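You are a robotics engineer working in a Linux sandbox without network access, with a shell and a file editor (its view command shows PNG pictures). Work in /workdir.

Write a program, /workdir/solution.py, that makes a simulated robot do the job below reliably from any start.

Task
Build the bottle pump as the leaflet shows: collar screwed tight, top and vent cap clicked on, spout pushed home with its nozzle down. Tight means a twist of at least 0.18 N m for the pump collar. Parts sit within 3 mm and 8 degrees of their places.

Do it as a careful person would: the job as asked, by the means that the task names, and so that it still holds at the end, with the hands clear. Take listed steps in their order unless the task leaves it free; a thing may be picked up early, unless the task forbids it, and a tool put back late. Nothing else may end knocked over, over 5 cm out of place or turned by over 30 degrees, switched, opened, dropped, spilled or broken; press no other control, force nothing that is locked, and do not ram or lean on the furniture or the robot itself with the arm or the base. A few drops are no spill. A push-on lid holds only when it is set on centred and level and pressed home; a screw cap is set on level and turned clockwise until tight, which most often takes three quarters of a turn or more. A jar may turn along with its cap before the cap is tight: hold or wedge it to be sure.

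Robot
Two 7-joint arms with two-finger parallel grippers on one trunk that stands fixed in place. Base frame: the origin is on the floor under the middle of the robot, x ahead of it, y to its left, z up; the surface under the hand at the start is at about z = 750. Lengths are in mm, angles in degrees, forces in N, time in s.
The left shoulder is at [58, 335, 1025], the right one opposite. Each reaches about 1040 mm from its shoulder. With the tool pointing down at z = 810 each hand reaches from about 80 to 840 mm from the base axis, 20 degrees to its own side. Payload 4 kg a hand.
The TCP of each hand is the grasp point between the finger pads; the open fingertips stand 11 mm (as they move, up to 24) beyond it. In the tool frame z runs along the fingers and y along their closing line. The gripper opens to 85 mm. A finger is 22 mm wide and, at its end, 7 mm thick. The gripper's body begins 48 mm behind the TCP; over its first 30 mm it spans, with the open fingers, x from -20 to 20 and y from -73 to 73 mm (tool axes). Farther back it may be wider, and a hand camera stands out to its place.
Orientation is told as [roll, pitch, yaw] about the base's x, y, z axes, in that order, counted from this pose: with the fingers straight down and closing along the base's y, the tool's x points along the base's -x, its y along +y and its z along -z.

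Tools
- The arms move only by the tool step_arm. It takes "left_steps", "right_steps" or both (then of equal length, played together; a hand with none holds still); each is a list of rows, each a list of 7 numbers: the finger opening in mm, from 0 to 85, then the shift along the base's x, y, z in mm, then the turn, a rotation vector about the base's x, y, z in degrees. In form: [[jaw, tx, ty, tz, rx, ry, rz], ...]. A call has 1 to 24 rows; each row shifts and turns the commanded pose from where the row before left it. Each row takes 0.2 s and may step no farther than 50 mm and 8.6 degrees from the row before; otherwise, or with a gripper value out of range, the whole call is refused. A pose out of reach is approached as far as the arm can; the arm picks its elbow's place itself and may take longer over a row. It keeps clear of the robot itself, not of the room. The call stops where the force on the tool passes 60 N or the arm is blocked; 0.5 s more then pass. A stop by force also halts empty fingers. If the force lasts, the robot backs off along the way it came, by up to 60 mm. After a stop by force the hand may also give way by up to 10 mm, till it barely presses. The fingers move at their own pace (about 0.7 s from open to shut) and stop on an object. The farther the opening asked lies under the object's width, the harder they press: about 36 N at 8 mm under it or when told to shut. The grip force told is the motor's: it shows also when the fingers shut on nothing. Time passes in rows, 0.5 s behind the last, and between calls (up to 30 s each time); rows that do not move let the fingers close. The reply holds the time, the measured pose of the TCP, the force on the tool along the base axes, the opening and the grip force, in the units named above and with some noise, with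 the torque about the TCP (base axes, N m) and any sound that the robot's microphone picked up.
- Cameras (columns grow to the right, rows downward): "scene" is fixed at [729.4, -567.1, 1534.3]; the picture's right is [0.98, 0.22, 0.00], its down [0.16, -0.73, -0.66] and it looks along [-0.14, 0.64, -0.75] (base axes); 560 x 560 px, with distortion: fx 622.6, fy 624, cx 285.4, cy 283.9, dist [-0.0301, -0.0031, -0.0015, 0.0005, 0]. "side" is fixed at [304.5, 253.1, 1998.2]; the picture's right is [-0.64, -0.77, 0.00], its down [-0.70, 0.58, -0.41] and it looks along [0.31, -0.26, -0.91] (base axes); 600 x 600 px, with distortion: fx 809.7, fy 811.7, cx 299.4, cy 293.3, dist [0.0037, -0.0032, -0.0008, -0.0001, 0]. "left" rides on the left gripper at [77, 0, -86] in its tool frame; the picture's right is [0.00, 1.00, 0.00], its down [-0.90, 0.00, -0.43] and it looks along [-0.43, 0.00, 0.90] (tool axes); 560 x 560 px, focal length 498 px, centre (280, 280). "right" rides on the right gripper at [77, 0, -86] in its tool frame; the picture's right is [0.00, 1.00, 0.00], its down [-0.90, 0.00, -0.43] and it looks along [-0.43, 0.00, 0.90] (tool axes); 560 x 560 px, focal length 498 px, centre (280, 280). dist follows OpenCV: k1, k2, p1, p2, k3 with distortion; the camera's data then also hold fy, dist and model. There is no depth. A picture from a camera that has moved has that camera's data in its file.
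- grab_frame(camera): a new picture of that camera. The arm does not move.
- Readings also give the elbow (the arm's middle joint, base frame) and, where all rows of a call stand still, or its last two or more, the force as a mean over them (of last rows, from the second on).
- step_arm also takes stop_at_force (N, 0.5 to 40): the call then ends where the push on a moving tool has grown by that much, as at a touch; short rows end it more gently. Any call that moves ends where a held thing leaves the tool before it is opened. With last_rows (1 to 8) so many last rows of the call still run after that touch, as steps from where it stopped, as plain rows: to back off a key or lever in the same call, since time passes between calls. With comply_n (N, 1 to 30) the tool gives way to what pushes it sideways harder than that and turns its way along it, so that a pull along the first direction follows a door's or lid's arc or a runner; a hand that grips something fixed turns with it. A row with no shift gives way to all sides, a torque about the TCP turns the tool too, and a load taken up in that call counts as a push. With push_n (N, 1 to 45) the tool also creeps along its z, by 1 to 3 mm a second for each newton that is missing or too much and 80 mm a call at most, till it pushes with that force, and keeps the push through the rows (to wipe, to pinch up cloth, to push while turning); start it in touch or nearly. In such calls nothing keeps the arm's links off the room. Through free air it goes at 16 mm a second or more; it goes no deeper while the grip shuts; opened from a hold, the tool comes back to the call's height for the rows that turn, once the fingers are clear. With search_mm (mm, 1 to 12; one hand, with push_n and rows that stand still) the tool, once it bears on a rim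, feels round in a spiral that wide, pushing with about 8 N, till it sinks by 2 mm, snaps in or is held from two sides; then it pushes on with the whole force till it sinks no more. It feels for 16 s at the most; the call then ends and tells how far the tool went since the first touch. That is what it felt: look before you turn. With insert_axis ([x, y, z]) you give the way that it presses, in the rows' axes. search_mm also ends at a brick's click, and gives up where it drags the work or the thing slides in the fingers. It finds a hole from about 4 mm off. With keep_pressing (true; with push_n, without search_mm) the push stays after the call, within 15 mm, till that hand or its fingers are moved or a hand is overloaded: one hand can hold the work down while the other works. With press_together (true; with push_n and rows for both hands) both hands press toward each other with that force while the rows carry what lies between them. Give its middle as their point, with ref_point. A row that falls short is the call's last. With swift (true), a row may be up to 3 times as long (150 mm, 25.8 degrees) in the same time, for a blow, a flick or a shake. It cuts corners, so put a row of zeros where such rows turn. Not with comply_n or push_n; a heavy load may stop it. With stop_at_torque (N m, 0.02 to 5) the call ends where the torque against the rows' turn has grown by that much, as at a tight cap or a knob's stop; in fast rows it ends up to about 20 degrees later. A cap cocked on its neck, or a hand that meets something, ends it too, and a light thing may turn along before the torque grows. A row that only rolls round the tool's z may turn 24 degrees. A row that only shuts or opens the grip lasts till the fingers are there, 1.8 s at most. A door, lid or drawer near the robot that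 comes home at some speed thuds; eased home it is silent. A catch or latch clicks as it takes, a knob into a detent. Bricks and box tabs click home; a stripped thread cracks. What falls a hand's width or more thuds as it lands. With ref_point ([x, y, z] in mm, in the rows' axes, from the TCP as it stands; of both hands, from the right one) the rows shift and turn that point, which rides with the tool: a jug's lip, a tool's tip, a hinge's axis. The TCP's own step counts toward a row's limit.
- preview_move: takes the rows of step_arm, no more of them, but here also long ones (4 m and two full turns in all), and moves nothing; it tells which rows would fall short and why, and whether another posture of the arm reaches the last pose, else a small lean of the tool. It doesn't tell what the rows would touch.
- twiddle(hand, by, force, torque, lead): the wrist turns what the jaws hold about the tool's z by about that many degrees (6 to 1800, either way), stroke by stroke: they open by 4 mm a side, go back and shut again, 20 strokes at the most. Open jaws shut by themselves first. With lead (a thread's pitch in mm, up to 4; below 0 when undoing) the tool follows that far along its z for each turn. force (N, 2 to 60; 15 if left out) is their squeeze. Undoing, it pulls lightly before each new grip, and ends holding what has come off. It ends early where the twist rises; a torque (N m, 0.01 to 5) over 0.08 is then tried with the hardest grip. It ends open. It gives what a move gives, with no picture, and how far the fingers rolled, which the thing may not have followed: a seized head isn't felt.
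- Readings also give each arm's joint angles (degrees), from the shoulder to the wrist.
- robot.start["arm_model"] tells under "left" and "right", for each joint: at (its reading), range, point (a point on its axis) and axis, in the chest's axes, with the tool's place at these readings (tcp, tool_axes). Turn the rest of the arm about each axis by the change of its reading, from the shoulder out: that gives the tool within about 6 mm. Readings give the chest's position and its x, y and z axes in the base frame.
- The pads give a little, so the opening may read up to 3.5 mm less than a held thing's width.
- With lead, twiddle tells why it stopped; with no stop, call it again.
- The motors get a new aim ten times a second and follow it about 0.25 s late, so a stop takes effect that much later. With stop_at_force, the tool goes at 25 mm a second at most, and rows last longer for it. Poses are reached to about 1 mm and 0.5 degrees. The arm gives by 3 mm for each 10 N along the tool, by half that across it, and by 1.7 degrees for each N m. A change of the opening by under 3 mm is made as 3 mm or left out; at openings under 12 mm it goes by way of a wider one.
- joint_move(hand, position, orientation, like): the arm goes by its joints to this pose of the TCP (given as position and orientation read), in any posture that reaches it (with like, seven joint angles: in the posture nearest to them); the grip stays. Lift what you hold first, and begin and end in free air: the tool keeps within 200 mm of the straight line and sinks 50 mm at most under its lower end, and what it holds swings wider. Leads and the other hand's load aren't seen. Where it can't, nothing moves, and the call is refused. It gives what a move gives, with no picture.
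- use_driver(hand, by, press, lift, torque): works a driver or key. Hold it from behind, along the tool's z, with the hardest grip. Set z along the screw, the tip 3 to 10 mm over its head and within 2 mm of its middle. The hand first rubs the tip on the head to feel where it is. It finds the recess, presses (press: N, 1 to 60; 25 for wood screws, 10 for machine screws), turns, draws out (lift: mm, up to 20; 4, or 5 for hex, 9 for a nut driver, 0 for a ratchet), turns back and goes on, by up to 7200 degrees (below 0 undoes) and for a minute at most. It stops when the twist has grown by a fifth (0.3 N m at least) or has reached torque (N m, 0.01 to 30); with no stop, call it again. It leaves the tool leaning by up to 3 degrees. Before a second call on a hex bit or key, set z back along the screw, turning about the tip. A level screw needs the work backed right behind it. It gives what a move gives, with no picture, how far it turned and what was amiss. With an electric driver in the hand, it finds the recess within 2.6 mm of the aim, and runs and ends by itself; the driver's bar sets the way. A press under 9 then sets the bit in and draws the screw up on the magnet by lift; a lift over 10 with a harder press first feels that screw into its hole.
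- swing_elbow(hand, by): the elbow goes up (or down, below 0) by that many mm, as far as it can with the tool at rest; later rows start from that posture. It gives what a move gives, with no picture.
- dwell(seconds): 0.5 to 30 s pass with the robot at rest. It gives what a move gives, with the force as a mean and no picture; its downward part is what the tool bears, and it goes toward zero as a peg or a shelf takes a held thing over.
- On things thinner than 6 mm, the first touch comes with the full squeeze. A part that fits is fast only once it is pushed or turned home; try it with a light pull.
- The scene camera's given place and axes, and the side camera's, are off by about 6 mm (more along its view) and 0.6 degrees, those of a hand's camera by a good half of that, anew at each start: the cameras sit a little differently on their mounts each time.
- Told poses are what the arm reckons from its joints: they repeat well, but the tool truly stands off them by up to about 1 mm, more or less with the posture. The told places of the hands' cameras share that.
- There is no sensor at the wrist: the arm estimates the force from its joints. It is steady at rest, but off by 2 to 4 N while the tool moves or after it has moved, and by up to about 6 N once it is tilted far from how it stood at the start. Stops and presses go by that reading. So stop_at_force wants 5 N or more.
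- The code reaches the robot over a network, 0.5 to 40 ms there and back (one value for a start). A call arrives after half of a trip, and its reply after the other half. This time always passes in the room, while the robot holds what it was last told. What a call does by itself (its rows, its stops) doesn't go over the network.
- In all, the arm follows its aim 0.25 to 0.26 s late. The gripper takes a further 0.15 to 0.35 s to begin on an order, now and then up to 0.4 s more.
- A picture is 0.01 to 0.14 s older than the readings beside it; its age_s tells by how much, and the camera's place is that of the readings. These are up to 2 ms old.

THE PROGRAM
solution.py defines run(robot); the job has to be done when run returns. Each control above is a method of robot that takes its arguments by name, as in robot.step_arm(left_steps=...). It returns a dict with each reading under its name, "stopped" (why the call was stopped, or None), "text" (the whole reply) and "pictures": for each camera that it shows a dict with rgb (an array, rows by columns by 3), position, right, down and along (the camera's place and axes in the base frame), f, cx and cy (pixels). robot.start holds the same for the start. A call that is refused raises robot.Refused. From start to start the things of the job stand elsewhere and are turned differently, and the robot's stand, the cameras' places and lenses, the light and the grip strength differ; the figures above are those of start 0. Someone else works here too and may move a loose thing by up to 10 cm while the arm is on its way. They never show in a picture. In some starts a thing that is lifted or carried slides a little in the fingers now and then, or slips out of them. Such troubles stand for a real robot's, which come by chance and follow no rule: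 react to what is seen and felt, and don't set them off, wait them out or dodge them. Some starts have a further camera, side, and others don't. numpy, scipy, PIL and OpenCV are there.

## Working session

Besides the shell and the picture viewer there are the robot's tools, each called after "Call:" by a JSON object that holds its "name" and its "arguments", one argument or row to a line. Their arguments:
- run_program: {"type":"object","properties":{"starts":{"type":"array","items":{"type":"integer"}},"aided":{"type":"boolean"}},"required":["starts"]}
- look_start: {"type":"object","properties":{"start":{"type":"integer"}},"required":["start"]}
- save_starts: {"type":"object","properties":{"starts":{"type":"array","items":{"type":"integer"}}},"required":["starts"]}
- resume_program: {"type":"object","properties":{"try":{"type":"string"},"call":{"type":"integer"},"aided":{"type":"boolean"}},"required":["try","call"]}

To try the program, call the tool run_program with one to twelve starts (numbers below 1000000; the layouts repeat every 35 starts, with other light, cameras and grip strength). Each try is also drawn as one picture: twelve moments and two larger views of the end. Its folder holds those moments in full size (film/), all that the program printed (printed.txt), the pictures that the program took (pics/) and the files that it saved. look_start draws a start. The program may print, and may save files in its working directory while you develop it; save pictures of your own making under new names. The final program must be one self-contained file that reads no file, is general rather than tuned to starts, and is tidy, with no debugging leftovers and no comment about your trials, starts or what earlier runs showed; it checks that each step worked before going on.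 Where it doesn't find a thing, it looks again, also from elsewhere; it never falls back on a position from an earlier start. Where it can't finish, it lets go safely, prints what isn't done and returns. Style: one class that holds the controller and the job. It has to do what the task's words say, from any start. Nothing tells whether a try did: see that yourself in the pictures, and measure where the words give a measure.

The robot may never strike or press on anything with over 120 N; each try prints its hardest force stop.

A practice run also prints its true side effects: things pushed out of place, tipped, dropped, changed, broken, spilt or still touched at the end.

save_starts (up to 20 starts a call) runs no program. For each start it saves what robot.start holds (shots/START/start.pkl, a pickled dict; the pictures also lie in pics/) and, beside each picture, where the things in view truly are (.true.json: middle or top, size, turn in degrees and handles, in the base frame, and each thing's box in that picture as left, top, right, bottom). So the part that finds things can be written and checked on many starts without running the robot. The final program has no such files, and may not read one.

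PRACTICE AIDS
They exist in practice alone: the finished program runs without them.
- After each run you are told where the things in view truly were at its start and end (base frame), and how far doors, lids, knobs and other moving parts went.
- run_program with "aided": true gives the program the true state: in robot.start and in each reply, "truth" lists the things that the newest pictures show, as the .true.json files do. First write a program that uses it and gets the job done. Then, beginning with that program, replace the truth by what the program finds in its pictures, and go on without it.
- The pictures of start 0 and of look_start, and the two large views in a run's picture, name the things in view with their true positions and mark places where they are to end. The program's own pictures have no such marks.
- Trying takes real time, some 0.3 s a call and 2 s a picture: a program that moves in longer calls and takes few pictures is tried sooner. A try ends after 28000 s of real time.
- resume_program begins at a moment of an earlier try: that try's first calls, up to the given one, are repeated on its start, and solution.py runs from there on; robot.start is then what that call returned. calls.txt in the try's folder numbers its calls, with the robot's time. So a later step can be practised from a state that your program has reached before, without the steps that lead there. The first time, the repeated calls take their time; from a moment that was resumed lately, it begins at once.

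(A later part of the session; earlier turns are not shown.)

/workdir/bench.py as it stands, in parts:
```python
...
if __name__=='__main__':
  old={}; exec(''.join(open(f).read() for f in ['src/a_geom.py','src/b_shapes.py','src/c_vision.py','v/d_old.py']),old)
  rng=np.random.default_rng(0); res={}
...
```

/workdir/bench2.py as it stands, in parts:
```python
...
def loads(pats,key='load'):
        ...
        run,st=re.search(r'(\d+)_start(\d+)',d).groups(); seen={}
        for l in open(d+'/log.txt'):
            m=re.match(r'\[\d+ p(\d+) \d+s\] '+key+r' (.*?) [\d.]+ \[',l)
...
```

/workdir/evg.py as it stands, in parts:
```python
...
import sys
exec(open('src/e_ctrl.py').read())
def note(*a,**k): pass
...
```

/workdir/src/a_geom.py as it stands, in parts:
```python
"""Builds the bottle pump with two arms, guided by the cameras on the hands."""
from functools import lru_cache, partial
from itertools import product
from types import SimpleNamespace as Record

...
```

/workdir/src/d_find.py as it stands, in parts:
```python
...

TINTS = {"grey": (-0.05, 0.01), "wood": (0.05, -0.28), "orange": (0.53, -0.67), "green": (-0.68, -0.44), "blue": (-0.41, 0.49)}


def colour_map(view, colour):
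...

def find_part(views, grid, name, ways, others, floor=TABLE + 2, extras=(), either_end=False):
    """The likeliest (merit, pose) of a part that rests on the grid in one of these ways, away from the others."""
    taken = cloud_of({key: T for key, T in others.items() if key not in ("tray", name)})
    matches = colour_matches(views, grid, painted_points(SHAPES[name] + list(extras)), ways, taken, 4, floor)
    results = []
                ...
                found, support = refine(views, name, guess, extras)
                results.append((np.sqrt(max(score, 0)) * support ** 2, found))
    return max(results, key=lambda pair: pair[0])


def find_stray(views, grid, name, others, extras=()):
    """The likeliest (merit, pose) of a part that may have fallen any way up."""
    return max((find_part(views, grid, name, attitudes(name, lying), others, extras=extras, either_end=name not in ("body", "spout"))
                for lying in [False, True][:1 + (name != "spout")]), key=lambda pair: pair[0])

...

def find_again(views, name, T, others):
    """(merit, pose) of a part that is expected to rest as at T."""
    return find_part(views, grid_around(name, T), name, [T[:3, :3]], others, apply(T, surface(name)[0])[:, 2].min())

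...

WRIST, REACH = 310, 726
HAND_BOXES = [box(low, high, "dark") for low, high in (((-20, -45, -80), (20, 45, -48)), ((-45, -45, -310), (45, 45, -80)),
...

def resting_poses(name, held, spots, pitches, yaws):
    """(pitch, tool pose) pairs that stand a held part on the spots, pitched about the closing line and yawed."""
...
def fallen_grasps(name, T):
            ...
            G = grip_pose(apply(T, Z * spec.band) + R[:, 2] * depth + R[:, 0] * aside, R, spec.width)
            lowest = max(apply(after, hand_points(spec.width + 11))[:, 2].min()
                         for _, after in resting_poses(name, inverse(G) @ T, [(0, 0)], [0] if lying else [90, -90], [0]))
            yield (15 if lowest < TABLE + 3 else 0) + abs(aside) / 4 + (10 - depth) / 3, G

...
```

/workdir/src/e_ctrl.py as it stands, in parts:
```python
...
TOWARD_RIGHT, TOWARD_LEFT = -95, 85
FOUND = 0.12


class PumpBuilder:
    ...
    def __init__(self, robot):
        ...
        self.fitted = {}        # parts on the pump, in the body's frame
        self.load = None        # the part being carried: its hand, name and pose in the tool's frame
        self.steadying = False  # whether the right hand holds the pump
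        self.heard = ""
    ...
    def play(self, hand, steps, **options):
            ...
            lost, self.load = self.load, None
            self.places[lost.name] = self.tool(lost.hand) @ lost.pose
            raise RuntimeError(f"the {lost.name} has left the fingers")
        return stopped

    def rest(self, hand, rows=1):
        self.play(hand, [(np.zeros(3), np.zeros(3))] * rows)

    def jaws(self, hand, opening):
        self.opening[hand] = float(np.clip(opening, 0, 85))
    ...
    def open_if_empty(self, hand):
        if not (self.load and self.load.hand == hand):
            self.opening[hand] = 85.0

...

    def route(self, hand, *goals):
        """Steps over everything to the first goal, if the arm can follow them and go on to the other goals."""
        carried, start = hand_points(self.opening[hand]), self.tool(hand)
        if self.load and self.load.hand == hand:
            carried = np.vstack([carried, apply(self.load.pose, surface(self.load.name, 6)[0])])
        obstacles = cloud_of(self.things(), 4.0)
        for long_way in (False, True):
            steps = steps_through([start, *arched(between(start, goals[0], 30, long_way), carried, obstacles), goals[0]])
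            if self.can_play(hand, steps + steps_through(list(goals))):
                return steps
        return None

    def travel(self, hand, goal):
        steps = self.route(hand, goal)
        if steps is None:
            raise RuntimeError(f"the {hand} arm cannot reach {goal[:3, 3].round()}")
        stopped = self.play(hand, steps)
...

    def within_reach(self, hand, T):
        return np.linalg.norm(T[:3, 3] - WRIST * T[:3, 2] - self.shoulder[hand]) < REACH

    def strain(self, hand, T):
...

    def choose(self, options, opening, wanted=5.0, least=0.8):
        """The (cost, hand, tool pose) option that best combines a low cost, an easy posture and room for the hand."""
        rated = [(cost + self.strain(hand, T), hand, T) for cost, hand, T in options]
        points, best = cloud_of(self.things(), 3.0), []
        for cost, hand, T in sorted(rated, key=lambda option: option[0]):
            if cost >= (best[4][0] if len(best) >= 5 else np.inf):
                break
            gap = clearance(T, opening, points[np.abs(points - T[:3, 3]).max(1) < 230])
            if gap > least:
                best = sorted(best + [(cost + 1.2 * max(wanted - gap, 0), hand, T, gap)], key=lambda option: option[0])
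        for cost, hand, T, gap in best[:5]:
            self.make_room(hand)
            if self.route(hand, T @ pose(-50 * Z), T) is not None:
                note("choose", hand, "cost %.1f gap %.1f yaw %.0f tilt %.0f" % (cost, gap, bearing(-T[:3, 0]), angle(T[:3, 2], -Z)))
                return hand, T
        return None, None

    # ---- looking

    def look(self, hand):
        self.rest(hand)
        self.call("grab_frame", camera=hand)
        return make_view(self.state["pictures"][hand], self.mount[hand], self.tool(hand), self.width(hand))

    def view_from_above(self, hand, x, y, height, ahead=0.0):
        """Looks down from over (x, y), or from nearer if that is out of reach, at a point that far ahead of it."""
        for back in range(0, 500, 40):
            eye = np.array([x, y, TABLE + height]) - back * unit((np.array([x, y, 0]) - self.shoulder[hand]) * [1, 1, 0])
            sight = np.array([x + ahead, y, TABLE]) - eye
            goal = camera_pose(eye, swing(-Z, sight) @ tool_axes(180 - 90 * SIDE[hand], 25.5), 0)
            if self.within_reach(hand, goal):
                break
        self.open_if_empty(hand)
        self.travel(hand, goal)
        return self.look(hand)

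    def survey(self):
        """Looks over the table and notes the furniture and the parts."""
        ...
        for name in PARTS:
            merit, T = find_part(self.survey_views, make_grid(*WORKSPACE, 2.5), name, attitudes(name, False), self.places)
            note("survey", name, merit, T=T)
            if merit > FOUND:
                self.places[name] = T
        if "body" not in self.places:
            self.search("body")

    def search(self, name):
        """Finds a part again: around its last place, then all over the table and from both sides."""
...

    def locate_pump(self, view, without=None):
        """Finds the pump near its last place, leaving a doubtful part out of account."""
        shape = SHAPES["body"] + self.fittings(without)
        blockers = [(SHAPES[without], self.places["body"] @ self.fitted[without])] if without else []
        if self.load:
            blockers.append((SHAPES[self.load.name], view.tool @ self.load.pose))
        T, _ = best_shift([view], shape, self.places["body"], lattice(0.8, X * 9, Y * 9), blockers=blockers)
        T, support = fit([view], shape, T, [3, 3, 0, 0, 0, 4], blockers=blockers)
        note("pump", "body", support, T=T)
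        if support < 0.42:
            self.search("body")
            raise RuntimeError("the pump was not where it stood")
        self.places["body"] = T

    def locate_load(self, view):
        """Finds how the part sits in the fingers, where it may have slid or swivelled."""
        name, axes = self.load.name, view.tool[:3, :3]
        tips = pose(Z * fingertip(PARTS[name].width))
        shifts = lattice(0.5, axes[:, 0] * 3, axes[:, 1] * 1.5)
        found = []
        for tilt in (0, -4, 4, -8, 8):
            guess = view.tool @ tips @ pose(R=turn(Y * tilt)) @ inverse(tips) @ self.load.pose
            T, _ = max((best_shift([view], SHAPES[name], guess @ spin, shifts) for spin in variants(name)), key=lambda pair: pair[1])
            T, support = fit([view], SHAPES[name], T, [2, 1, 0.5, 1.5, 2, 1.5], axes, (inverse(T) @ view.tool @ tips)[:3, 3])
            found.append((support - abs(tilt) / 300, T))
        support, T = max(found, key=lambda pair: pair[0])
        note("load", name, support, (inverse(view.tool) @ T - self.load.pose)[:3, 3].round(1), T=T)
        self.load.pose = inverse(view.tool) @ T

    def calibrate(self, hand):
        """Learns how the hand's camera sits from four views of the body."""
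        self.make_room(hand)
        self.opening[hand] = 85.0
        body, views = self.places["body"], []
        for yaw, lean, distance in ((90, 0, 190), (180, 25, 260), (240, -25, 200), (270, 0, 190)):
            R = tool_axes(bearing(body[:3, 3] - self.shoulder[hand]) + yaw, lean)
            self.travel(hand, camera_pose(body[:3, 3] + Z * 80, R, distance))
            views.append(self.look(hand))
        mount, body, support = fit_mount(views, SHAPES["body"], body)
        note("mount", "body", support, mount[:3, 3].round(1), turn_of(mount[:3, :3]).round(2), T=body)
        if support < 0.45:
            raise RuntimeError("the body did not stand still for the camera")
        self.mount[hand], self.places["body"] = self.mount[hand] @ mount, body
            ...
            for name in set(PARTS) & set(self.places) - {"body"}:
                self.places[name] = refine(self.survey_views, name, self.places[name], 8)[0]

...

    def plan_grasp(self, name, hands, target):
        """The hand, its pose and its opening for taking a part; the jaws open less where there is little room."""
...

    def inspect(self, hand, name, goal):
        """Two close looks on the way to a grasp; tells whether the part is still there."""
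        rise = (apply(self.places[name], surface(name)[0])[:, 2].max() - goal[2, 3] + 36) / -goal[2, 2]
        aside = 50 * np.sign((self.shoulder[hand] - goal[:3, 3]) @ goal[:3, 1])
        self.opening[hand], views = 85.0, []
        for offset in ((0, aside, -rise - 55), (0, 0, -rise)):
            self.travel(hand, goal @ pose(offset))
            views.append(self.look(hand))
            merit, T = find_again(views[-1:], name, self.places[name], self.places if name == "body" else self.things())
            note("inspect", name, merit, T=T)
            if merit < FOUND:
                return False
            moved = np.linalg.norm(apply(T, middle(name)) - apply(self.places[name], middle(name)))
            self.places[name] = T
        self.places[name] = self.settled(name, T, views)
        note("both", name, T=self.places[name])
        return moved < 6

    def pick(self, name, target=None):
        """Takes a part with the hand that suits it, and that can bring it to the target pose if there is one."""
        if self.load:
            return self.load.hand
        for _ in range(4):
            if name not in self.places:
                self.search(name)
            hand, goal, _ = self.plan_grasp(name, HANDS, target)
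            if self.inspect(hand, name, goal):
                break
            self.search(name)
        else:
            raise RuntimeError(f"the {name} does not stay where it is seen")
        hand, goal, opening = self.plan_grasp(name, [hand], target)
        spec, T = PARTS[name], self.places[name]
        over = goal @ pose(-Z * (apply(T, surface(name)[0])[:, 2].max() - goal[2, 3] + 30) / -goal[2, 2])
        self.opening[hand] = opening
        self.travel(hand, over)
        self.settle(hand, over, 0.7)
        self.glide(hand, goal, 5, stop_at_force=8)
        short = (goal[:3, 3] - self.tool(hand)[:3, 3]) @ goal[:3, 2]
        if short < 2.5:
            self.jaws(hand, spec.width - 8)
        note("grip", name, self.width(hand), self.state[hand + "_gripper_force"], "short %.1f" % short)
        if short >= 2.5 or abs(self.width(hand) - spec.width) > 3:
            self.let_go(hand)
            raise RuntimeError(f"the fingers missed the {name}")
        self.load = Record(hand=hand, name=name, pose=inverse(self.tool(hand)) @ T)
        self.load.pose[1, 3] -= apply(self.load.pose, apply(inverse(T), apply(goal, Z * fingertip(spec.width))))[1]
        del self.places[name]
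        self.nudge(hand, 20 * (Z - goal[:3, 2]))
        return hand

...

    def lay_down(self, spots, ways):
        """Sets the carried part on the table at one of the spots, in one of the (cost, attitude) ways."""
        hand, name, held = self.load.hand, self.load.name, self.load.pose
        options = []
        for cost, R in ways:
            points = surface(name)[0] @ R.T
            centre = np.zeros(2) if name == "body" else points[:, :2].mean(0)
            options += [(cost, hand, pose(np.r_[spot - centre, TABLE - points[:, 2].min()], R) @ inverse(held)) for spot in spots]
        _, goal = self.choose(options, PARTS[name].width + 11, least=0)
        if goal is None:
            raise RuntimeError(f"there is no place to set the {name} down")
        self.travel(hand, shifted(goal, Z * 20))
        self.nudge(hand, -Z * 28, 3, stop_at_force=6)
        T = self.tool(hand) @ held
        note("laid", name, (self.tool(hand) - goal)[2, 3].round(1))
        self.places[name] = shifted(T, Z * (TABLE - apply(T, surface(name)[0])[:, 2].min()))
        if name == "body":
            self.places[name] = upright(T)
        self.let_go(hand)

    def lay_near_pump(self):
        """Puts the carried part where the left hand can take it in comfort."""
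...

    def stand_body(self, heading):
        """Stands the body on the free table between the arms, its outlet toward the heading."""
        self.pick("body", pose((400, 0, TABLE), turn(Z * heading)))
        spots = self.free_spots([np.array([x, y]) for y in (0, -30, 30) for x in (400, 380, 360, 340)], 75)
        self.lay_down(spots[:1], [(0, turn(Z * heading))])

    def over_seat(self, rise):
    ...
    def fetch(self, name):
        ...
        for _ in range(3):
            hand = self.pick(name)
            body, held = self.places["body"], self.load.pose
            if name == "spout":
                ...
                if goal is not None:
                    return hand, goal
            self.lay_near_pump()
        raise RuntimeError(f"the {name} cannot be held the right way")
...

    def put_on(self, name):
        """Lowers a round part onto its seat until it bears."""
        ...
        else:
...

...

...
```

View /workdir/v/edge.png

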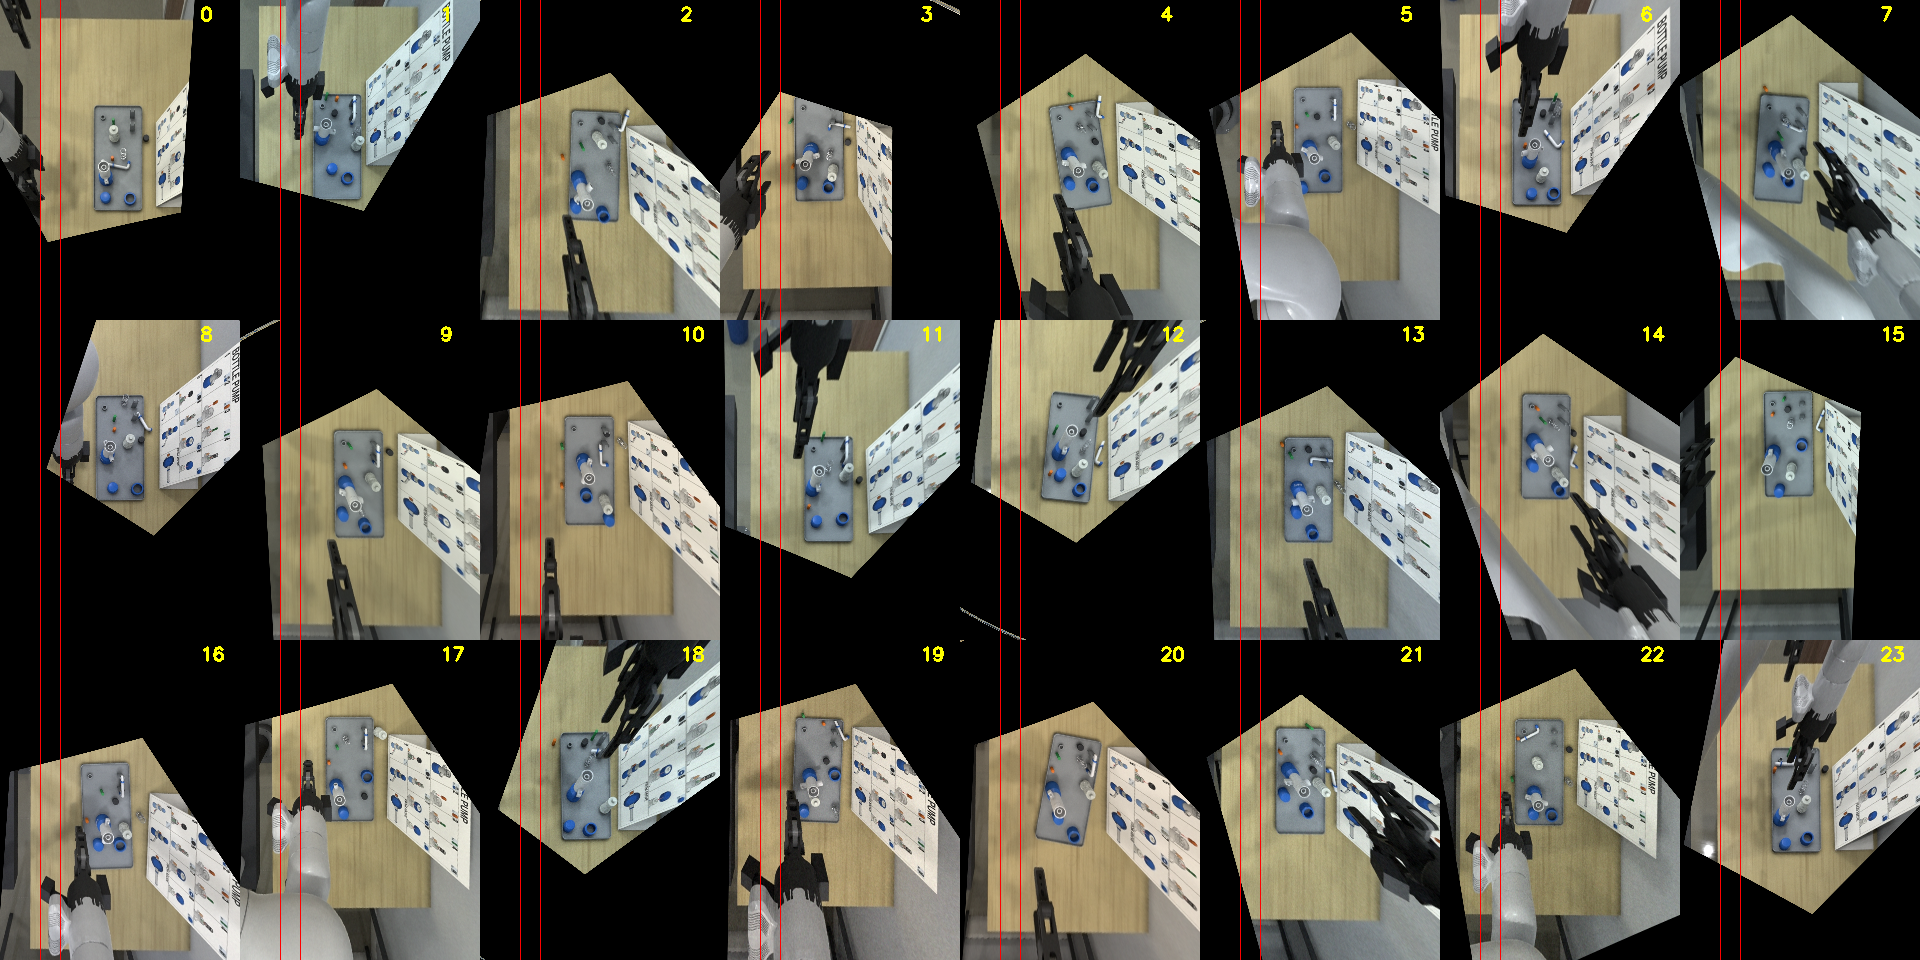

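```bash
cd /workdir && cp -r src src_bak4 && cat > e.py <<'EOF'
from ed import *
a=Ed('a_geom.py')
a.rep("from itertools import product\n","from heapq import heapify, heappop, heappush\nfrom itertools import product\n")
a.save()
d=Ed('d_find.py')
d.func('refine','''def fit_part(views, name, T, leeway, axes, pivot, blockers=()):
    """As fit, about a pivot in the base frame; the spring's wire may begin anywhere round its axis."""
    guesses = [T @ pose(R=turn(Z * spin)) for spin in range(0, 360, 60 if name == "spring" else 360)]
    return max((fit(views, SHAPES[name], guess, leeway, axes, apply(inverse(guess), pivot), blockers) for guess in guesses),
               key=lambda pair: pair[1])


def refine(views, name, T, extras=()):
    """The pose near T of a loose part, and its support; extras are solids fitted to the part."""
    tilt = 8 if abs(T[2, 2]) < 0.5 else 3
    turns = (20, 4, 6) if name == "spout" else (tilt, tilt, {"body": 2 * tilt, "spring": 60}.get(name, 0))
    return fit(views, SHAPES[name] + list(extras), T, (4, 4, 4, *turns), T[:3, :3], middle(name))


def settled(views, name, T, tray):
    """The part's pose near T: flat on the table or in the tray, unless the views show it leaning on the tray's edge."""
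    T, support = refine(views, name, T)
    if name == "spout" or not stands(T):
        return T
    beyond = 0 if tray is None else (np.abs(apply(inverse(tray), T[:3, 3])[:2]) - SHAPES["tray"][0].high[:2]).max()
    lift, centre = middle(name)[2] * Z, apply(T, middle(name)[2] * Z)
    sight = unit(centre - views[-1].camera[:3, 3])
    centre += sight * (TABLE + TRAY_FLOOR * (beyond < 0) + lift[2] - centre[2]) / sight[2]
    flat = pose(centre - lift, swing(T[:3, 2], Z) @ T[:3, :3])
    flat, flat_support = fit_part(views, name, flat, [2, 2, 0, 0, 0, 6], np.eye(3), centre)
    note("flat", name, support, flat_support, "beyond %.0f" % beyond, T=flat)
    return T if abs(beyond) < PARTS[name].width / 2 + 12 and support > flat_support + 0.04 else flat''')
d.func('resting_poses','''def resting(name, R, spot):
    """The pose of a part that rests on the table in attitude R, its middle over the spot."""
    return pose(np.r_[spot - (R @ middle(name))[:2], TABLE - (surface(name, 4.0)[0] @ R[2]).min()], R)


def pitched(held, pitch):
    """The attitude of a held part that is stood upright and then pitched about the fingers' closing line."""
    axis = held[:3, 2]
    across = unit(Y - axis * axis[1])
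    return turn(Y * pitch) @ np.array([np.cross(across, axis), across, axis]) @ held[:3, :3]''')
d.rep('''            lowest = max(apply(after, hand_points(spec.width + 11))[:, 2].min()
                         for _, after in resting_poses(name, inverse(G) @ T, [(0, 0)], [0] if lying else [90, -90], [0]))
''','''            held = inverse(G) @ T
            lowest = max(apply(resting(name, pitched(held, pitch), (0, 0)) @ inverse(held), hand_points(spec.width + 11))[:, 2].min()
                         for pitch in ([0] if lying else [90, -90]))
''')
d.func('find_stray','''def find_stray(views, grid, name, others, extras=()):
    """The likeliest (merit, pose) of a part that may have fallen any way up."""
    return max((find_part(views, grid, name, attitudes(name, lying), others, extras=extras, either_end=name in TWO_ENDED)
                for lying in [False, True][:1 + (name != "spout")]), key=lambda pair: pair[0])''')
d.rep('''                results.append((np.sqrt(max(score, 0)) * support ** 2, found))
''','''                results.append((np.sqrt(max(score, 0)) * support ** 2 * (0.9 if found[2, 2] < -0.7 else 1), found))
''')
d.rep('''"blue": (-0.41, 0.49)}
''','''"blue": (-0.41, 0.49)}
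TWO_ENDED = ("vent cap", "valve", "spring cap", "bellows", "collar", "top")
''')
d.save()

e=Ed('e_ctrl.py')
e.rep('''        self.load = None        # the part being carried: its hand, name and pose in the tool's frame
''','''        self.missing = set()    # parts that are not where they were last seen
        self.strays = set()     # parts that have been missing, and may lie any way up
        self.load = None        # the part being carried: its hand, name and pose in the tool's frame
''')
e.rep('''            self.places[lost.name] = self.tool(lost.hand) @ lost.pose
            raise RuntimeError(f"the {lost.name} has left the fingers")
        return stopped
''','''            self.places[lost.name] = self.tool(lost.hand) @ lost.pose
            self.missing.add(lost.name)
            raise RuntimeError(f"the {lost.name} has left the fingers")
        return stopped

    def carries(self, hand):
        return self.load is not None and self.load.hand == hand
''')
e.rep('''        if not (self.load and self.load.hand == hand):
''','''        if not self.carries(hand):
''')
e.method('route','''    def route(self, hand, *goals):
        """Steps over everything to the first goal, if the arm can follow them and go on to the other goals.

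        A part is carried slowly, and no higher than need be.
        """
        carried, start, loaded = hand_points(self.opening[hand]), self.tool(hand), self.carries(hand)
        if loaded:
            carried = np.vstack([carried, apply(self.load.pose, surface(self.load.name, 6)[0])])
        obstacles = cloud_of(self.things(), 4.0)
        for long_way in (False, True):
            poses = lifted(between(start, goals[0], 29, long_way), carried, obstacles, loaded)
            steps = steps_through([start, *poses, goals[0]], 16 if loaded else 40)
            if self.can_play(hand, steps + steps_through(list(goals))):
                return steps
        return None
''')
e.method('within_reach','''    def within_reach(self, hand, T):
        return NEAREST < np.linalg.norm(T[:3, 3] - WRIST * T[:3, 2] - self.shoulder[hand]) < REACH
''')
e.method('choose','''    def choose(self, options, opening, wanted=5.0, least=0.8):
        """The (cost, hand, tool pose) option that best combines a low cost, an easy posture and room for the hand."""
        queue = [(cost + self.strain(hand, T), k, None) for k, (cost, hand, T) in enumerate(options)]
        heapify(queue)
        points, refused = cloud_of(self.things(), 3.0), []
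        while queue and queue[0][0] < np.inf and len(refused) < 8:
            cost, k, gap = heappop(queue)
            _, hand, T = options[k]
            if any(hand == other and np.abs(T - U)[:3, :3].max() < 0.3 and np.abs(T - U).max() < 25 for other, U in refused):
                continue
            if gap is None:
                gap = clearance(T, opening, points[np.abs(points - T[:3, 3]).max(1) < 230])
                if gap > least:
                    heappush(queue, (cost + 1.2 * max(wanted - gap, 0), k, gap))
                continue
            self.make_room(hand)
            if self.route(hand, T @ pose(-50 * Z), T) is not None:
                note("choose", hand, "cost %.1f gap %.1f yaw %.0f tilt %.0f" % (cost, gap, bearing(-T[:3, 0]), angle(T[:3, 2], -Z)))
                return hand, T
            refused.append((hand, T))
        return None, None
''')
e.method('view_from_above','''    def view_from_above(self, hand, x, y, height, ahead=0.0):
        """Looks down from over (x, y), or from as near to that as the arm reaches, at a point that far ahead of it."""
        outward = unit((np.array([x, y, 0]) - self.shoulder[hand]) * [1, 1, 0])
        for back in sorted(range(-200, 500, 40), key=abs):
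            eye = np.array([x, y, TABLE + height]) - back * outward
            sight = np.array([x + ahead, y, TABLE]) - eye
            goal = camera_pose(eye, swing(-Z, sight) @ tool_axes(180 - 90 * SIDE[hand], 25.5), 0)
            if self.within_reach(hand, goal):
                break
        self.opening[hand] = 85.0
        self.travel(hand, goal)
        return self.look(hand)
''')
e.rep("attitudes(name, False), self.places)\n            note(\"survey\"","attitudes(name), self.places)\n            note(\"survey\"")
e.rep('''        if "body" not in self.places:
            self.search("body")

''','''        self.missing = set(PARTS) - set(self.places)

''')
e.method('search','''    def search(self, name, decoys=()):
        """Finds a missing part: around its last place, then all over the table from both sides, but not at the decoys."""
        self.missing.add(name)
        self.strays.add(name)
        if self.load:
            self.lay_aside()
        self.unsteady()
        rounds = [("left", [(x, y, 430) for y in (460, 240, 20)]) for x in (680, 400)]
        rounds += [("right", [(x, y, 430) for y in (20, -200, -420)]) for x in (680, 400)]
        if name in self.places:
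            x, y = apply(self.places[name], middle(name))[:2]
            rounds.insert(0, ("left" if y > -60 else "right", [(x, y + 60, 380), (x, y - 60, 380)]))
        others, extras = (self.places, self.fittings()) if name == "body" else (self.things(), ())
        for hand, stations in rounds:
            self.make_room(hand)
            views = [self.view_from_above(hand, *station) for station in stations]
            spots = np.array(stations)[:, :2]
            grid = make_grid(spots.min(0) - 260, spots.max(0) + 260, 2.5)
            merit, T = find_stray(views, grid, name, np.vstack([taken_by(others, name), *decoys]), extras)
            note("search", name, merit, T=T)
            if merit > FOUND:
                self.places[name] = upright(T) if name == "body" and stands(T) else T
                self.missing.remove(name)
                return
        raise RuntimeError(f"the {name} is nowhere to be seen")
''')
e.method('locate_pump','''    def locate_pump(self, view, without=None):
        """Finds the pump near its last place, leaving a doubtful part out of account."""
        blockers = [(SHAPES[without], self.places["body"] @ self.fitted[without])] if without in self.fitted else []
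        if self.load:
            blockers.append((SHAPES[self.load.name], view.tool @ self.load.pose))
        shape = SHAPES["body"] + self.fittings(without)
        T, support = fit([view], shape, self.places["body"], [4, 4, 0, 0, 0, 4], blockers=blockers)
        note("pump", "body", support, T=T)
        if support < 0.42:
            self.missing.add("body")
            raise RuntimeError("the pump is not where it stood")
        self.places["body"] = T
''')
e.method('locate_load','''    def locate_load(self, view):
        """Finds how the part sits in the fingers, where it may have slid or swivelled."""
        name = self.load.name
        tips = apply(view.tool, Z * fingertip(PARTS[name].width))
        leeway = [1.5, 1, 5, 1, 1 if name == "spring" else 4, 1]
        T, support = fit_part([view], name, view.tool @ self.load.pose, leeway, view.tool[:3, :3], tips)
        note("load", name, support, (inverse(view.tool) @ T - self.load.pose)[:3, 3].round(1), T=T)
        if support > 0.25:
            self.load.pose = inverse(view.tool) @ T

    def sight_on_pump(self, name, T, back=0):
        """Looks down on the pump; returns the pose near T at which a part is seen there, or None."""
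        hand = "left" if self.steadying else min(HANDS, key=lambda side: np.linalg.norm(self.tool(side)[:3, 3] - T[:3, 3]))
        self.make_room(hand)
        self.opening[hand] = 85.0
        R = tool_axes(bearing(-self.tool(hand)[:3, 0]))
        self.travel(hand, pose(np.r_[T[:2, 3], self.pump_top() + 42] - back * R[:, 0], R))
        view, on_body = self.look(hand), inverse(self.places["body"]) @ T
        self.locate_pump(view, without=name)
        body = self.places["body"]
        T, pump = body @ on_body, [(SHAPES["body"] + self.fittings(name), body)]
        T, support = fit_part([view], name, T, [2, 2, 4, 3, 3, 0], np.eye(3), apply(T, middle(name)), pump)
        note("seat", name, support, (inverse(body @ on_body) @ T)[:3, 3].round(1), round(angle(T[:3, 2], Z)), T=T)
        return T if support > 0.42 else None

    def pump_top(self):
        return cloud_of({name: T for name, T in self.things().items() if name == "body" or name in self.fitted})[:, 2].max()
''')
e.rep("self.places[name] = refine(self.survey_views, name, self.places[name], 8)[0]","self.places[name] = refine(self.survey_views, name, self.places[name])[0]")
e.method('plan_grasp','''    def plan_grasp(self, name, hands, target=None):
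        """The hand, its pose and its opening for taking a part; the jaws open less where there is little room."""
        T = self.places[name]
        grasps = spout_grasps(T) if name == "spout" else standing_grasps(name, T) if stands(T) else fallen_grasps(name, T)
        toll = 8 if name in ("spout", "vent cap") else 0.5
        options = [(cost + toll * (hand == "right"), hand, G) for cost, G in grasps for hand in hands]
        if target is not None and stands(T):
            options = [(cost + self.strain(hand, target @ inverse(T) @ G), hand, G) for cost, hand, G in options]
        for margin, least, graze in ((23, 3.0, 0.0), (11, 2.0, 0.0), (7, 0.5, 1.5))[name != "body":]:
            opening = PARTS[name].width + margin
            hand, goal = self.choose([(cost, hand, shifted(G, Z * graze)) for cost, hand, G in options], opening, least=least)
            if hand:
                return hand, shifted(goal, -Z * graze), float(opening)
        self.missing.add(name)
        raise RuntimeError(f"there is no way to take hold of the {name}")
''')
e.method('settled','')
e.method('inspect','''    def inspect(self, hand, name, goal):
        """Two close looks on the way to a grasp; tells whether the part rests as it did when the grasp was planned."""
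        before = self.places[name]
        rise = (apply(before, surface(name)[0])[:, 2].max() - goal[2, 3] + 36) / -goal[2, 2]
        aside = 50 * np.sign((self.shoulder[hand] - goal[:3, 3]) @ goal[:3, 1])
        taken = taken_by(self.places if name == "body" else self.things(), name)
        self.opening[hand], views = 85.0, []
        for offset in ((0, aside, -rise - 55), (0, 0, -rise)):
            self.travel(hand, goal @ pose(offset))
            views.append(self.look(hand))
            last = self.places[name]
            if name in self.strays:
                merit, T = find_stray(views[-1:], grid_around(name, last), name, taken)
            else:
                merit, T = find_again(views[-1:], name, last, taken)
            note("inspect", name, merit, T=T)
            if merit < FOUND:
                self.missing.add(name)
                return False
            self.places[name] = T
        self.places[name] = settled(views, name, T, self.places.get("tray"))
        note("both", name, T=self.places[name])
        return np.linalg.norm(apply(T, middle(name)) - apply(last, middle(name))) < 6 and angle(T[:3, 2], before[:3, 2]) < 40
''')
e.method('pick','''    def pick(self, name, target=None):
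        """Takes a part with the hand that suits it, and that can bring it to the target pose if there is one."""
        decoys = []
        for _ in range(5):
            if name in self.missing:
                self.search(name, decoys[1:])
            hand, goal, _ = self.plan_grasp(name, HANDS, target)
            if self.inspect(hand, name, goal):
                return self.grasp(name, *self.plan_grasp(name, [hand], target))
            decoys.append(apply(self.places[name], surface(name)[0]))
        raise RuntimeError(f"the {name} does not stay where it is seen")

    def grasp(self, name, hand, goal, opening):
        spec, T = PARTS[name], self.places[name]
        over = goal @ pose(-Z * (apply(T, surface(name)[0])[:, 2].max() - goal[2, 3] + 30) / -goal[2, 2])
        self.opening[hand] = opening
        self.travel(hand, over)
        self.settle(hand, over, 0.7)
        self.glide(hand, goal, 5, stop_at_force=8)
        short = (goal[:3, 3] - self.tool(hand)[:3, 3]) @ goal[:3, 2]
        if short < 2.5:
            self.jaws(hand, spec.width - 8)
        note("grip", name, self.width(hand), self.state[hand + "_gripper_force"], "short %.1f" % short)
        if short >= 2.5 or abs(self.width(hand) - spec.width) > 3:
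            self.let_go(hand)
            self.missing.add(name)
            raise RuntimeError(f"the fingers missed the {name}")
        self.load = Record(hand=hand, name=name, pose=inverse(self.tool(hand)) @ T, fallen=name != "spout" and not stands(T))
        self.load.pose[1, 3] -= (inverse(self.tool(hand)) @ goal @ pose(Z * fingertip(spec.width)))[1, 3]
        del self.places[name]
        self.nudge(hand, 10 * (Z - goal[:3, 2]), 10)
''')
e.method('lay_down','''    def lay_down(self, spots, ways):
        """Sets the carried part on the table at one of the spots, in one of the (cost, attitude) ways."""
        hand, name = self.load.hand, self.load.name
        options = [(cost, hand, resting(name, R, spot) @ inverse(self.load.pose)) for cost, R in ways for spot in spots]
        _, goal = self.choose(options, PARTS[name].width + 11, least=0)
        if goal is None:
            raise RuntimeError(f"there is no place to set the {name} down")
        self.travel(hand, shifted(goal, Z * 14))
        self.set_down(22)

    def set_down(self, depth):
        """Lowers the carried part till the table bears it, and lets go."""
        hand, name = self.load.hand, self.load.name
        self.nudge(hand, -Z * depth, 3, stop_at_force=6)
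        T = self.tool(hand) @ self.load.pose
        note("laid", name, (apply(T, surface(name)[0])[:, 2].min() - TABLE).round(1))
        self.places[name] = upright(T) if name == "body" and stands(T) else resting(name, T[:3, :3], apply(T, middle(name))[:2])
        self.let_go(hand)
''')
e.method('lay_near_pump','''    def lay_aside(self):
        """Puts the carried part where the left hand can take it in comfort, upright if it can be brought so."""
        name, held = self.load.name, self.load.pose
        spots = self.free_spots([np.array([x, y]) for y in (230, 280, 180, -180) for x in (430, 400, 370)], 85)[:4]
        if name == "spout":
            R = (self.tool(self.load.hand) @ held)[:3, :3]
            ways = [(abs(wrap(yaw + 135)) / 45, turn(Z * yaw) @ swing(R[:, 0], X) @ R) for yaw in range(0, 360, 45)]
        else:
            ways = [(0, turn(Z * yaw) @ pitched(held, 0)) for yaw in range(0, 360, 30)]
            ways += [(20, turn(Z * yaw) @ pitched(held, pitch)) for yaw in (75, 105, 255, 285) for pitch in (90, -90)]
        self.lay_down(spots, ways)

    def take(self, name, target=None):
        """Picks a part up as it stands; one that has fallen over is first stood up again."""
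        for _ in range(4):
            if not self.load:
                self.pick(name, target)
            if not self.load.fallen:
                return self.load.hand
            self.locate_load(self.look(self.load.hand))
            self.lay_aside()
        raise RuntimeError(f"the {name} does not stay upright")
''')
e.method('stand_body','''    def stand_body(self, heading):
        """Stands the body on the free table between the arms, its outlet toward the heading."""
        self.take("body", pose((420, 0, TABLE), turn(Z * heading)))
        spots = self.free_spots([np.array([x, y]) for y in (0, -30, 30) for x in (430, 410, 390, 370, 350)], 85)
        self.lay_down(spots[:1], [(0, turn(Z * heading))])
''')
e.rep("hand = self.pick(name)\n            body, held","hand = self.take(name)\n            body, held")
e.rep('''                    return hand, goal
            self.lay_near_pump()''','''                    return hand, goal
            self.lay_aside()''')
e.method('put_on','''    def put_on(self, name):
        """Puts a round part on its seat and sees that it stays there; one that sits askew is taken off again."""
        seat = PARTS[name].seat
        if name in self.missing and name in self.places and self.beside_seat(name, self.places[name]) < 20:
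            self.retake(name, self.sight_on_pump(name, self.places["body"] @ pose(seat)))
        if name not in self.fitted:
            self.lower_onto_seat(name)
        self.check_seat(name)

    def beside_seat(self, name, T):
        return np.linalg.norm((apply(T, middle(name)) - apply(self.places["body"], PARTS[name].seat))[:2])

    def retake(self, name, T):
        """Grips a part that was seen at T on the pump; if it was not seen, it has to be searched for."""
        self.places[name] = self.places["body"] @ pose(PARTS[name].seat) if T is None else T
        self.fitted.pop(name, None)
        self.missing.add(name)
        if T is not None:
            self.grasp(name, *self.plan_grasp(name, ["left"] if self.steadying else HANDS))
            self.missing.remove(name)

    def lower_onto_seat(self, name):
        """Aims, and lowers a part till it bears; if it catches on a rim, tries again a little to the side."""
        spec = PARTS[name]
        hand, goal = self.fetch(name)
        rise = self.pump_top() - TABLE - spec.seat[2] + 6
        aside = -unit(goal[:3, 0] * [1, 1, 0]) * (24 + 0.6 * spec.width) - (self.places["body"][:3, :3] @ spec.seat) * [1, 1, 0]
        lookout = shifted(goal, aside + Z * (rise + 18))
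        for attempt in range(6):
            self.travel(hand, lookout)
            self.aim(hand)
            if name == "vent cap" and not self.steadying:
                self.steady(1)
                self.aim(hand)
            offset = turn(Z * 137 * attempt) @ X * 0.5 * np.sqrt(attempt)
            self.glide(hand, shifted(self.over_seat(rise + 12), offset), 16)
            drop = 12 if name == "vent cap" else rise
            self.glide(hand, shifted(self.over_seat(drop), offset), 16)
            self.settle(hand, shifted(self.over_seat(drop), offset))
            self.heard = ""
            borne = self.nudge(hand, -Z * (drop + 6 + spec.press / 2), 3, stop_at_force=spec.press)
            T = inverse(self.places["body"]) @ self.tool(hand) @ self.load.pose
            gap = T[2, 3] - spec.seat[2]
            note("down", name, "gap %.1f" % gap, self.heard, self.force(hand), truth=name)
            if "snap" in self.heard or (borne and gap < spec.slack):
                self.fitted[name] = pose(spec.seat, turn(Z * bearing(T[:3, 0])))
                return self.let_go(hand, 55)
            self.nudge(hand, Z * (drop - gap), 16)
        self.lay_aside()
        raise RuntimeError(f"the {name} does not go down onto its seat")
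''')
e.method('check_seat','''    def check_seat(self, name):
        """Looks, from two places if need be, whether a part sits level and fully down."""
        for back in (0, 45):
            T = self.sight_on_pump(name, self.places["body"] @ self.fitted[name], back)
            if T is not None and self.beside_seat(name, T) < 3 and angle(T[:3, 2], Z) < 8:
                if T[2, 3] - TABLE - self.fitted[name][2, 3] < (9 if name == "spring" else 4):
                    return
        self.retake(name, T)
        raise RuntimeError(f"the {name} does not sit on its seat")
''')
e.rep("step = np.clip(0.33 * missing, -3, 3)","step = np.clip(0.6 * missing, -4, 4)")
e.rep("fast = self.bear(idle, -15, 25) and self.bear(idle, 5, 14)\n                self.bear(idle, -12, 20)\n                self.bear(idle, 0, 10)",
      "fast = self.bear(idle, -15, 30) and self.bear(idle, 5, 26)\n                self.bear(idle, -12, 26)\n                self.bear(idle, 0, 14)")
e.rep('''        pump, shifts = [(SHAPES["body"] + self.fittings(), body)], lattice(0.7, body[:3, 0] * 8, body[:3, 1], Z * 2)
        T, _ = max((best_shift([view], SHAPES["spout"], body @ spout @ pose(R=turn(X * roll)), shifts, blockers=pump)
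                    for roll in range(-30, 31, 6)), key=lambda pair: pair[1])
        T, support = fit([view], SHAPES["spout"], T, [3, 0.5, 0.5, 6, 2, 1.5], body[:3, :3], (20, 0, 0), blockers=pump)
        if support < 0.35:
            self.places["spout"] = T
''','''        pump = [(SHAPES["body"] + self.fittings(), body)]
        T, support = fit([view], SHAPES["spout"], body @ spout, [4, 0.5, 0.5, 15, 2, 1.5], body[:3, :3], (20, 0, 0), pump)
        if support < 0.35:
            self.places["spout"] = T
            self.missing.add("spout")
''')
e.rep("for _ in range(8):\n            depth, roll","for _ in range(7):\n            depth, roll")
e.method('persist','''    def persist(self, step, *arguments):
        for attempt in range(ATTEMPTS):
            try:
                if attempt in (2, 4):
                    self.withdraw()
                if attempt:
                    self.unsteady()
                if "body" in self.missing:
                    self.search("body")
                return step(*arguments)
            except (RuntimeError, self.robot.Refused) as trouble:
                note("TROUBLE", trouble, picture=True)
                if attempt == ATTEMPTS - 1:
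                    raise
''')
e.method('withdraw','''    def withdraw(self):
        """Sets down whatever is held and takes both hands up and away; by their joints if there is no straight way."""
        troubles = (RuntimeError, self.robot.Refused)
        with suppress(*troubles):
            if self.load:
                self.lay_aside()
        with suppress(*troubles):
            if self.load:
                self.set_down(self.tool(self.load.hand)[2, 3] - TABLE)
        for hand in HANDS:
            with suppress(*troubles):
                if hand == "right":
                    self.unsteady()
                self.park(hand)
                continue
            with suppress(*troubles):
                start = self.robot.start
                self.nudge(hand, Z * max(TABLE + 250 - self.tool(hand)[2, 3], 0))
                self.call("joint_move", hand=hand, position=start[hand + "_position"], orientation=start[hand + "_orientation"],
                          like=start[hand + "_joint angles"])
''')
e.rep("FOUND = 0.12\n","FOUND = 0.12\nATTEMPTS = 6\n")
e.save()

a=Ed('a_geom.py'); a.rep("from functools","from contextlib import suppress\nfrom functools"); a.save()
d=Ed('d_find.py')
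d.rep("WRIST, REACH = 310, 726","WRIST, NEAREST, REACH = 310, 280, 726")
d.rep('''def find_part(views, grid, name, ways, others, floor=TABLE + 2, extras=(), either_end=False):
    """The likeliest (merit, pose) of a part that rests on the grid in one of these ways, away from the others."""
    taken = cloud_of({key: T for key, T in others.items() if key not in ("tray", name)})
''','''def taken_by(places, name):
    """Points of the things among which a part cannot be."""
    return cloud_of({key: T for key, T in places.items() if key not in ("tray", name)})


def find_part(views, grid, name, ways, taken, floor=TABLE + 2, extras=(), either_end=False):
    """The likeliest (merit, pose) of a part that rests on the grid in one of these ways, away from the taken points."""
''')
d.rep("def find_stray(views, grid, name, others, extras=())","def find_stray(views, grid, name, taken, extras=())")
d.rep("attitudes(name, lying), others, extras","attitudes(name, lying), taken, extras")
d.rep("def find_again(views, name, T, others)","def find_again(views, name, T, taken)")
d.rep("[T[:3, :3]], others, apply","[T[:3, :3]], taken, apply")
d.save()
e=Ed('e_ctrl.py'); e.rep("attitudes(name), self.places)","attitudes(name), taken_by(self.places, name))"); e.save()
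EOF
python3 e.py && ./b.sh && python3 -m pyflakes solution.py 2>&1 | head; grep -n 'lay_near\|best_shift\|lattice\|variants\|arched' src/*.py
```

```text
python3.13: No module named pyflakes
src/e_ctrl.py:504:        """Grips a part that was seen at T on the pump; if it was not seen, it has to be searched for."""
```

```bash
cd /workdir && cat > e.py <<'EOF'
from ed import *
e=Ed('e_ctrl.py')
e.rep('''        self.missing = set()    # parts''','''        self.clicked = set()    # parts that were heard to snap on
        self.missing = set()    # parts''')
e.rep('''            if "snap" in self.heard or (borne and gap < spec.slack):
                self.fitted[name] = pose(spec.seat, turn(Z * bearing(T[:3, 0])))
                return self.let_go(hand, 55)
''','''            if "snap" in self.heard:
                self.clicked.add(name)
            if name in self.clicked or (borne and gap < spec.slack):
                self.fitted[name] = pose(spec.seat, turn(Z * bearing(T[:3, 0])))
                return self.let_go(hand)
''')
e.method('check_seat','''    def check_seat(self, name):
        """Looks, from two places if need be, whether a part sits level and fully down."""
        for back in (0, 45):
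            T = self.sight_on_pump(name, self.places["body"] @ self.fitted[name], back)
            if T is not None:
                down = T[2, 3] - TABLE - self.fitted[name][2, 3] < (9 if name == "spring" else 4)
                if name in self.clicked or (down and self.beside_seat(name, T) < 3 and angle(T[:3, 2], Z) < 8):
                    return
        self.clicked.discard(name)
        self.retake(name, T)
        raise RuntimeError(f"the {name} does not sit on its seat")
''')
e.rep('''                    self.fitted["collar"][2, 3] = SCREWED
                    self.let_go(hand, 85)
                    return
''','''                    self.fitted["collar"][2, 3] = SCREWED
                    self.let_go(hand, 70)
                    return self.check_collar()
''')
e.rep('''    def outlet(self):''','''    def check_collar(self):
        T = self.sight_on_pump("collar", self.places["body"] @ self.fitted["collar"])
        if T is not None and T[2, 3] - TABLE > SCREWED + 3:
            self.fitted["collar"][2, 3] = T[2, 3] - TABLE
            raise RuntimeError("the collar is not all the way down")

    def outlet(self):''')
e.rep('''            self.plug_in_spout()
        hand, fast''','''            self.plug_in_spout()
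        else:
            self.travel("left", shifted(self.on_spout(0), Z * 25))
            self.check_spout()
            self.steady(-1)
        hand, fast''')
e.save()
EOF
python3 e.py && cat > devrun.py <<'EOF'
import pickle,time,sys
np.set_printoptions(suppress=True,linewidth=200)
_S=None; _LOG=[]; DROPS={}
def TN(name): return name if name in('vent cap','spring cap') else 'pump '+name
def note(*a,T=None,truth=None,picture=False):
    s=_S; out=[f'{x:.2f}' if isinstance(x,(float,np.floating)) else str(x) for x in a]
    if T is not None and TN(a[1]) in s.tr:
        t=s.tr[TN(a[1])]; out.append('err %s tilt %.0f/%d'%((apply(T,middle(a[1]))-t['centre']).round(1),angle(T[:3,2],Z),t['tilt']))
    elif T is not None: out.append('at %s tilt %.0f'%(apply(T,middle(a[1])).round(),angle(T[:3,2],Z)))
    if truth and TN(truth) in s.tr: out.append(str((s.tr[TN(truth)]['foot_top_z'],s.tr[TN(truth)]['yaw'])))
    line=f"[{s.ncall} p{s.npic} {s.state['time_s']:.0f}s] "+' '.join(out)
    open('log.txt','a').write(line+'\n')
    if a[0] in('TROUBLE','HEARD'): print(line[:150])
class Dev(PumpBuilder):
    def __init__(s,robot):
        super().__init__(robot); s.tr={k['name']:k for k in robot.start.get('truth') or []}; s.ncall=0; s.npic=0; s.held=set(); s.drops=None
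    def call(s,control,**a):
        r=super().call(control,**a); s.ncall+=1
        if s.load: s.held.add(TN(s.load.name))
        for k in s.state.get('truth') or []:
            o=s.tr.get(k['name']); s.tr[k['name']]=k
            if o and not(s.load and TN(s.load.name)==k['name']) and k['name'] not in map(TN,s.fitted):
                d=np.array(k['centre'])-o['centre']
                if np.linalg.norm(d)>4 and k['name'] not in s.held: note('   MOVED',k['name'],d.round(),'to',np.round(k['centre']),'tilt',k['tilt'],'yaw',o['yaw'],k['yaw'])
                s.held.discard(k['name'])
        if r: note('   stop',r[:110])
        if s.state.get('heard'): note('   heard',s.state['heard'])
        return r
    def can_play(s,h,steps):
        ok=super().can_play(h,steps); s.ncall+=bool(steps)
        if not ok: note('   no route',h)
        return ok
    def survey(s):
        super().survey()
        if 'leaflet' in s.places and 'pump leaflet' in s.tr: note('leaflet',(apply(s.places['leaflet'],[0,96.5,0])[:2]-s.tr['pump leaflet']['centre'][:2]).round())
        else: note('leaflet','leaflet' in s.places,s.tr.get('pump leaflet',{}).get('centre'))
    def look(s,hand):
        v=super().look(hand); s.npic+=1
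        p=dict(s.state['pictures'][hand]); p['rgb']=cv2.imencode('.png',p['rgb'])[1]
        pickle.dump(dict(p=p,hand=hand,l={k:x for k,x in s.state.items() if k!='pictures'},tr=s.tr,mount=s.mount,places=s.places,fitted=s.fitted,load=s.load and vars(s.load)),open(f'p{s.npic:03d}.pkl','wb'))
        return v
def run(robot):
    global _S
    _S=Dev(robot); t=time.time(); _S.build(); print('calls',_S.ncall,'pics',_S.npic,'real %.0f cpu %.0f'%(time.time()-t,time.process_time()))
EOF
./b.sh; cat > t.py <<'EOF'
# support of absent / present parts on the pump, from logged seat pictures
from dv import *
import re
order=['vent cap','valve','spring','spring cap','bellows','collar','top']
for run,st in (('030',1),('030',2),('031',2)):
    d=glob.glob(f'runs/*{run}_start{st}')[0]
    for l in open(d+'/log.txt'):
        m=re.match(r'\[\d+ p(\d+) \d+s\] seat (.*?) [\d.]+ \[',l)
        if not m: continue
        v=D(run,st,int(m[1])); name=m[2]; fitted=dict(v.fitted); body=v.places['body']
        body,sb=fit([v],pumpshape({k:T for k,T in fitted.items() if k!=name}),body,[4,4,0,0,0,4],blockers=[(SHAPES[name],body@fitted[name])])
        out=f'{run}/{st} pump {sb:.2f} '
        for n in [name]+order[order.index(name)+1:][:1]:
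            T=body@pose(PARTS[n].seat); pump=[(pumpshape({k:T for k,T in fitted.items() if k!=n}),body)]
            U,s=fit_part([v],n,T,[2,2,4,3,3,0],np.eye(3),apply(T,middle(n)),pump)
            out+=f' | {n} {s:.2f} {(apply(U,middle(n))-apply(T,middle(n))).round(1)} t{angle(U[:3,2],Z):.0f}'
        print(out)
EOF
./py t.py
```

```text
030/1 pump 0.81  | vent cap 0.89 [ 1.   0.4 -0.1] t2 | valve 0.85 [ 0.9 -2.6  2.8] t13
030/1 pump 0.81  | valve 0.68 [ 1.7 -1.9  2.3] t4 | spring 0.43 [-1.6 -6.9 -2.9] t1
030/1 pump 0.76  | spring 0.70 [-2.5  3.4 -5.3] t9 | spring cap 0.74 [ -1.1   0.5 -16.8] t6
030/1 pump 0.77  | spring cap 0.86 [ 0.6 -1.   1.2] t0 | bellows 0.43 [  2.5  -2.6 -15.7] t7
030/1 pump 0.77  | bellows 0.67 [ 0.1 -0.5  0.6] t0 | collar 0.29 [-4.6  3.1 -6.4] t4
030/1 pump 0.59  | collar 0.73 [-0.2 -0.2 -0.4] t0 | top 0.28 [ -3.4   0.4 -21.7] t10
030/1 pump 0.75  | top 0.80 [-0.2 -0.1 -0.9] t0
030/2 pump 0.76  | vent cap 0.85 [ 0.4  1.3 -1.7] t4 | valve 0.87 [-0.3 -2.3  1.9] t10
030/2 pump 0.77  | valve 0.61 [ 1.4 -2.1  2.2] t5 | spring 0.40 [-3.1 -7.5 -2. ] t5
030/2 pump 0.73  | spring 0.64 [-0.6  1.8  0.8] t4 | spring cap 0.72 [ -0.8   0.3 -15.3] t8
030/2 pump 0.73  | spring cap 0.80 [-0.4 -0.1  0. ] t0 | bellows 0.45 [  2.3  -1.6 -16.8] t14
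030/2 pump 0.71  | bellows 0.56 [ 0.5 -0.1  0.6] t0 | collar 0.32 [  3.1   1.8 -15.8] t3
030/2 pump 0.62  | collar 0.67 [-0.3 -0.1 -0.3] t0 | top 0.24 [ -0.   -2.2 -19.4] t8
030/2 pump 0.69  | top 0.75 [ 0.  -0.4 -0.9] t0
031/2 pump 0.78  | vent cap 0.85 [ 0.2  1.4 -1.4] t4 | valve 0.86 [-0.1 -2.3  2.1] t10
031/2 pump 0.78  | valve 0.66 [ 1.5 -2.   2.4] t4 | spring 0.40 [-2.  -7.1 -3.3] t4
031/2 pump 0.76  | spring 0.65 [-0.5  1.3 -0.8] t4 | spring cap 0.71 [ -1.   -0.1 -13.7] t4
031/2 pump 0.73  | spring cap 0.81 [-0.1 -0.7  0.3] t0 | bellows 0.33 [ 3.1 -2.9 -7.9] t10
031/2 pump 0.73  | bellows 0.56 [-0.  -0.5  0.7] t1 | collar 0.27 [  3.2  -0.7 -17.3] t5
031/2 pump 0.62  | collar 0.70 [-0.3  0.1 -0.6] t0 | top 0.23 [ -3.6   0.9 -22.7] t9
031/2 pump 0.72  | top 0.76 [-0.7 -0.8 -1.3] t0
```

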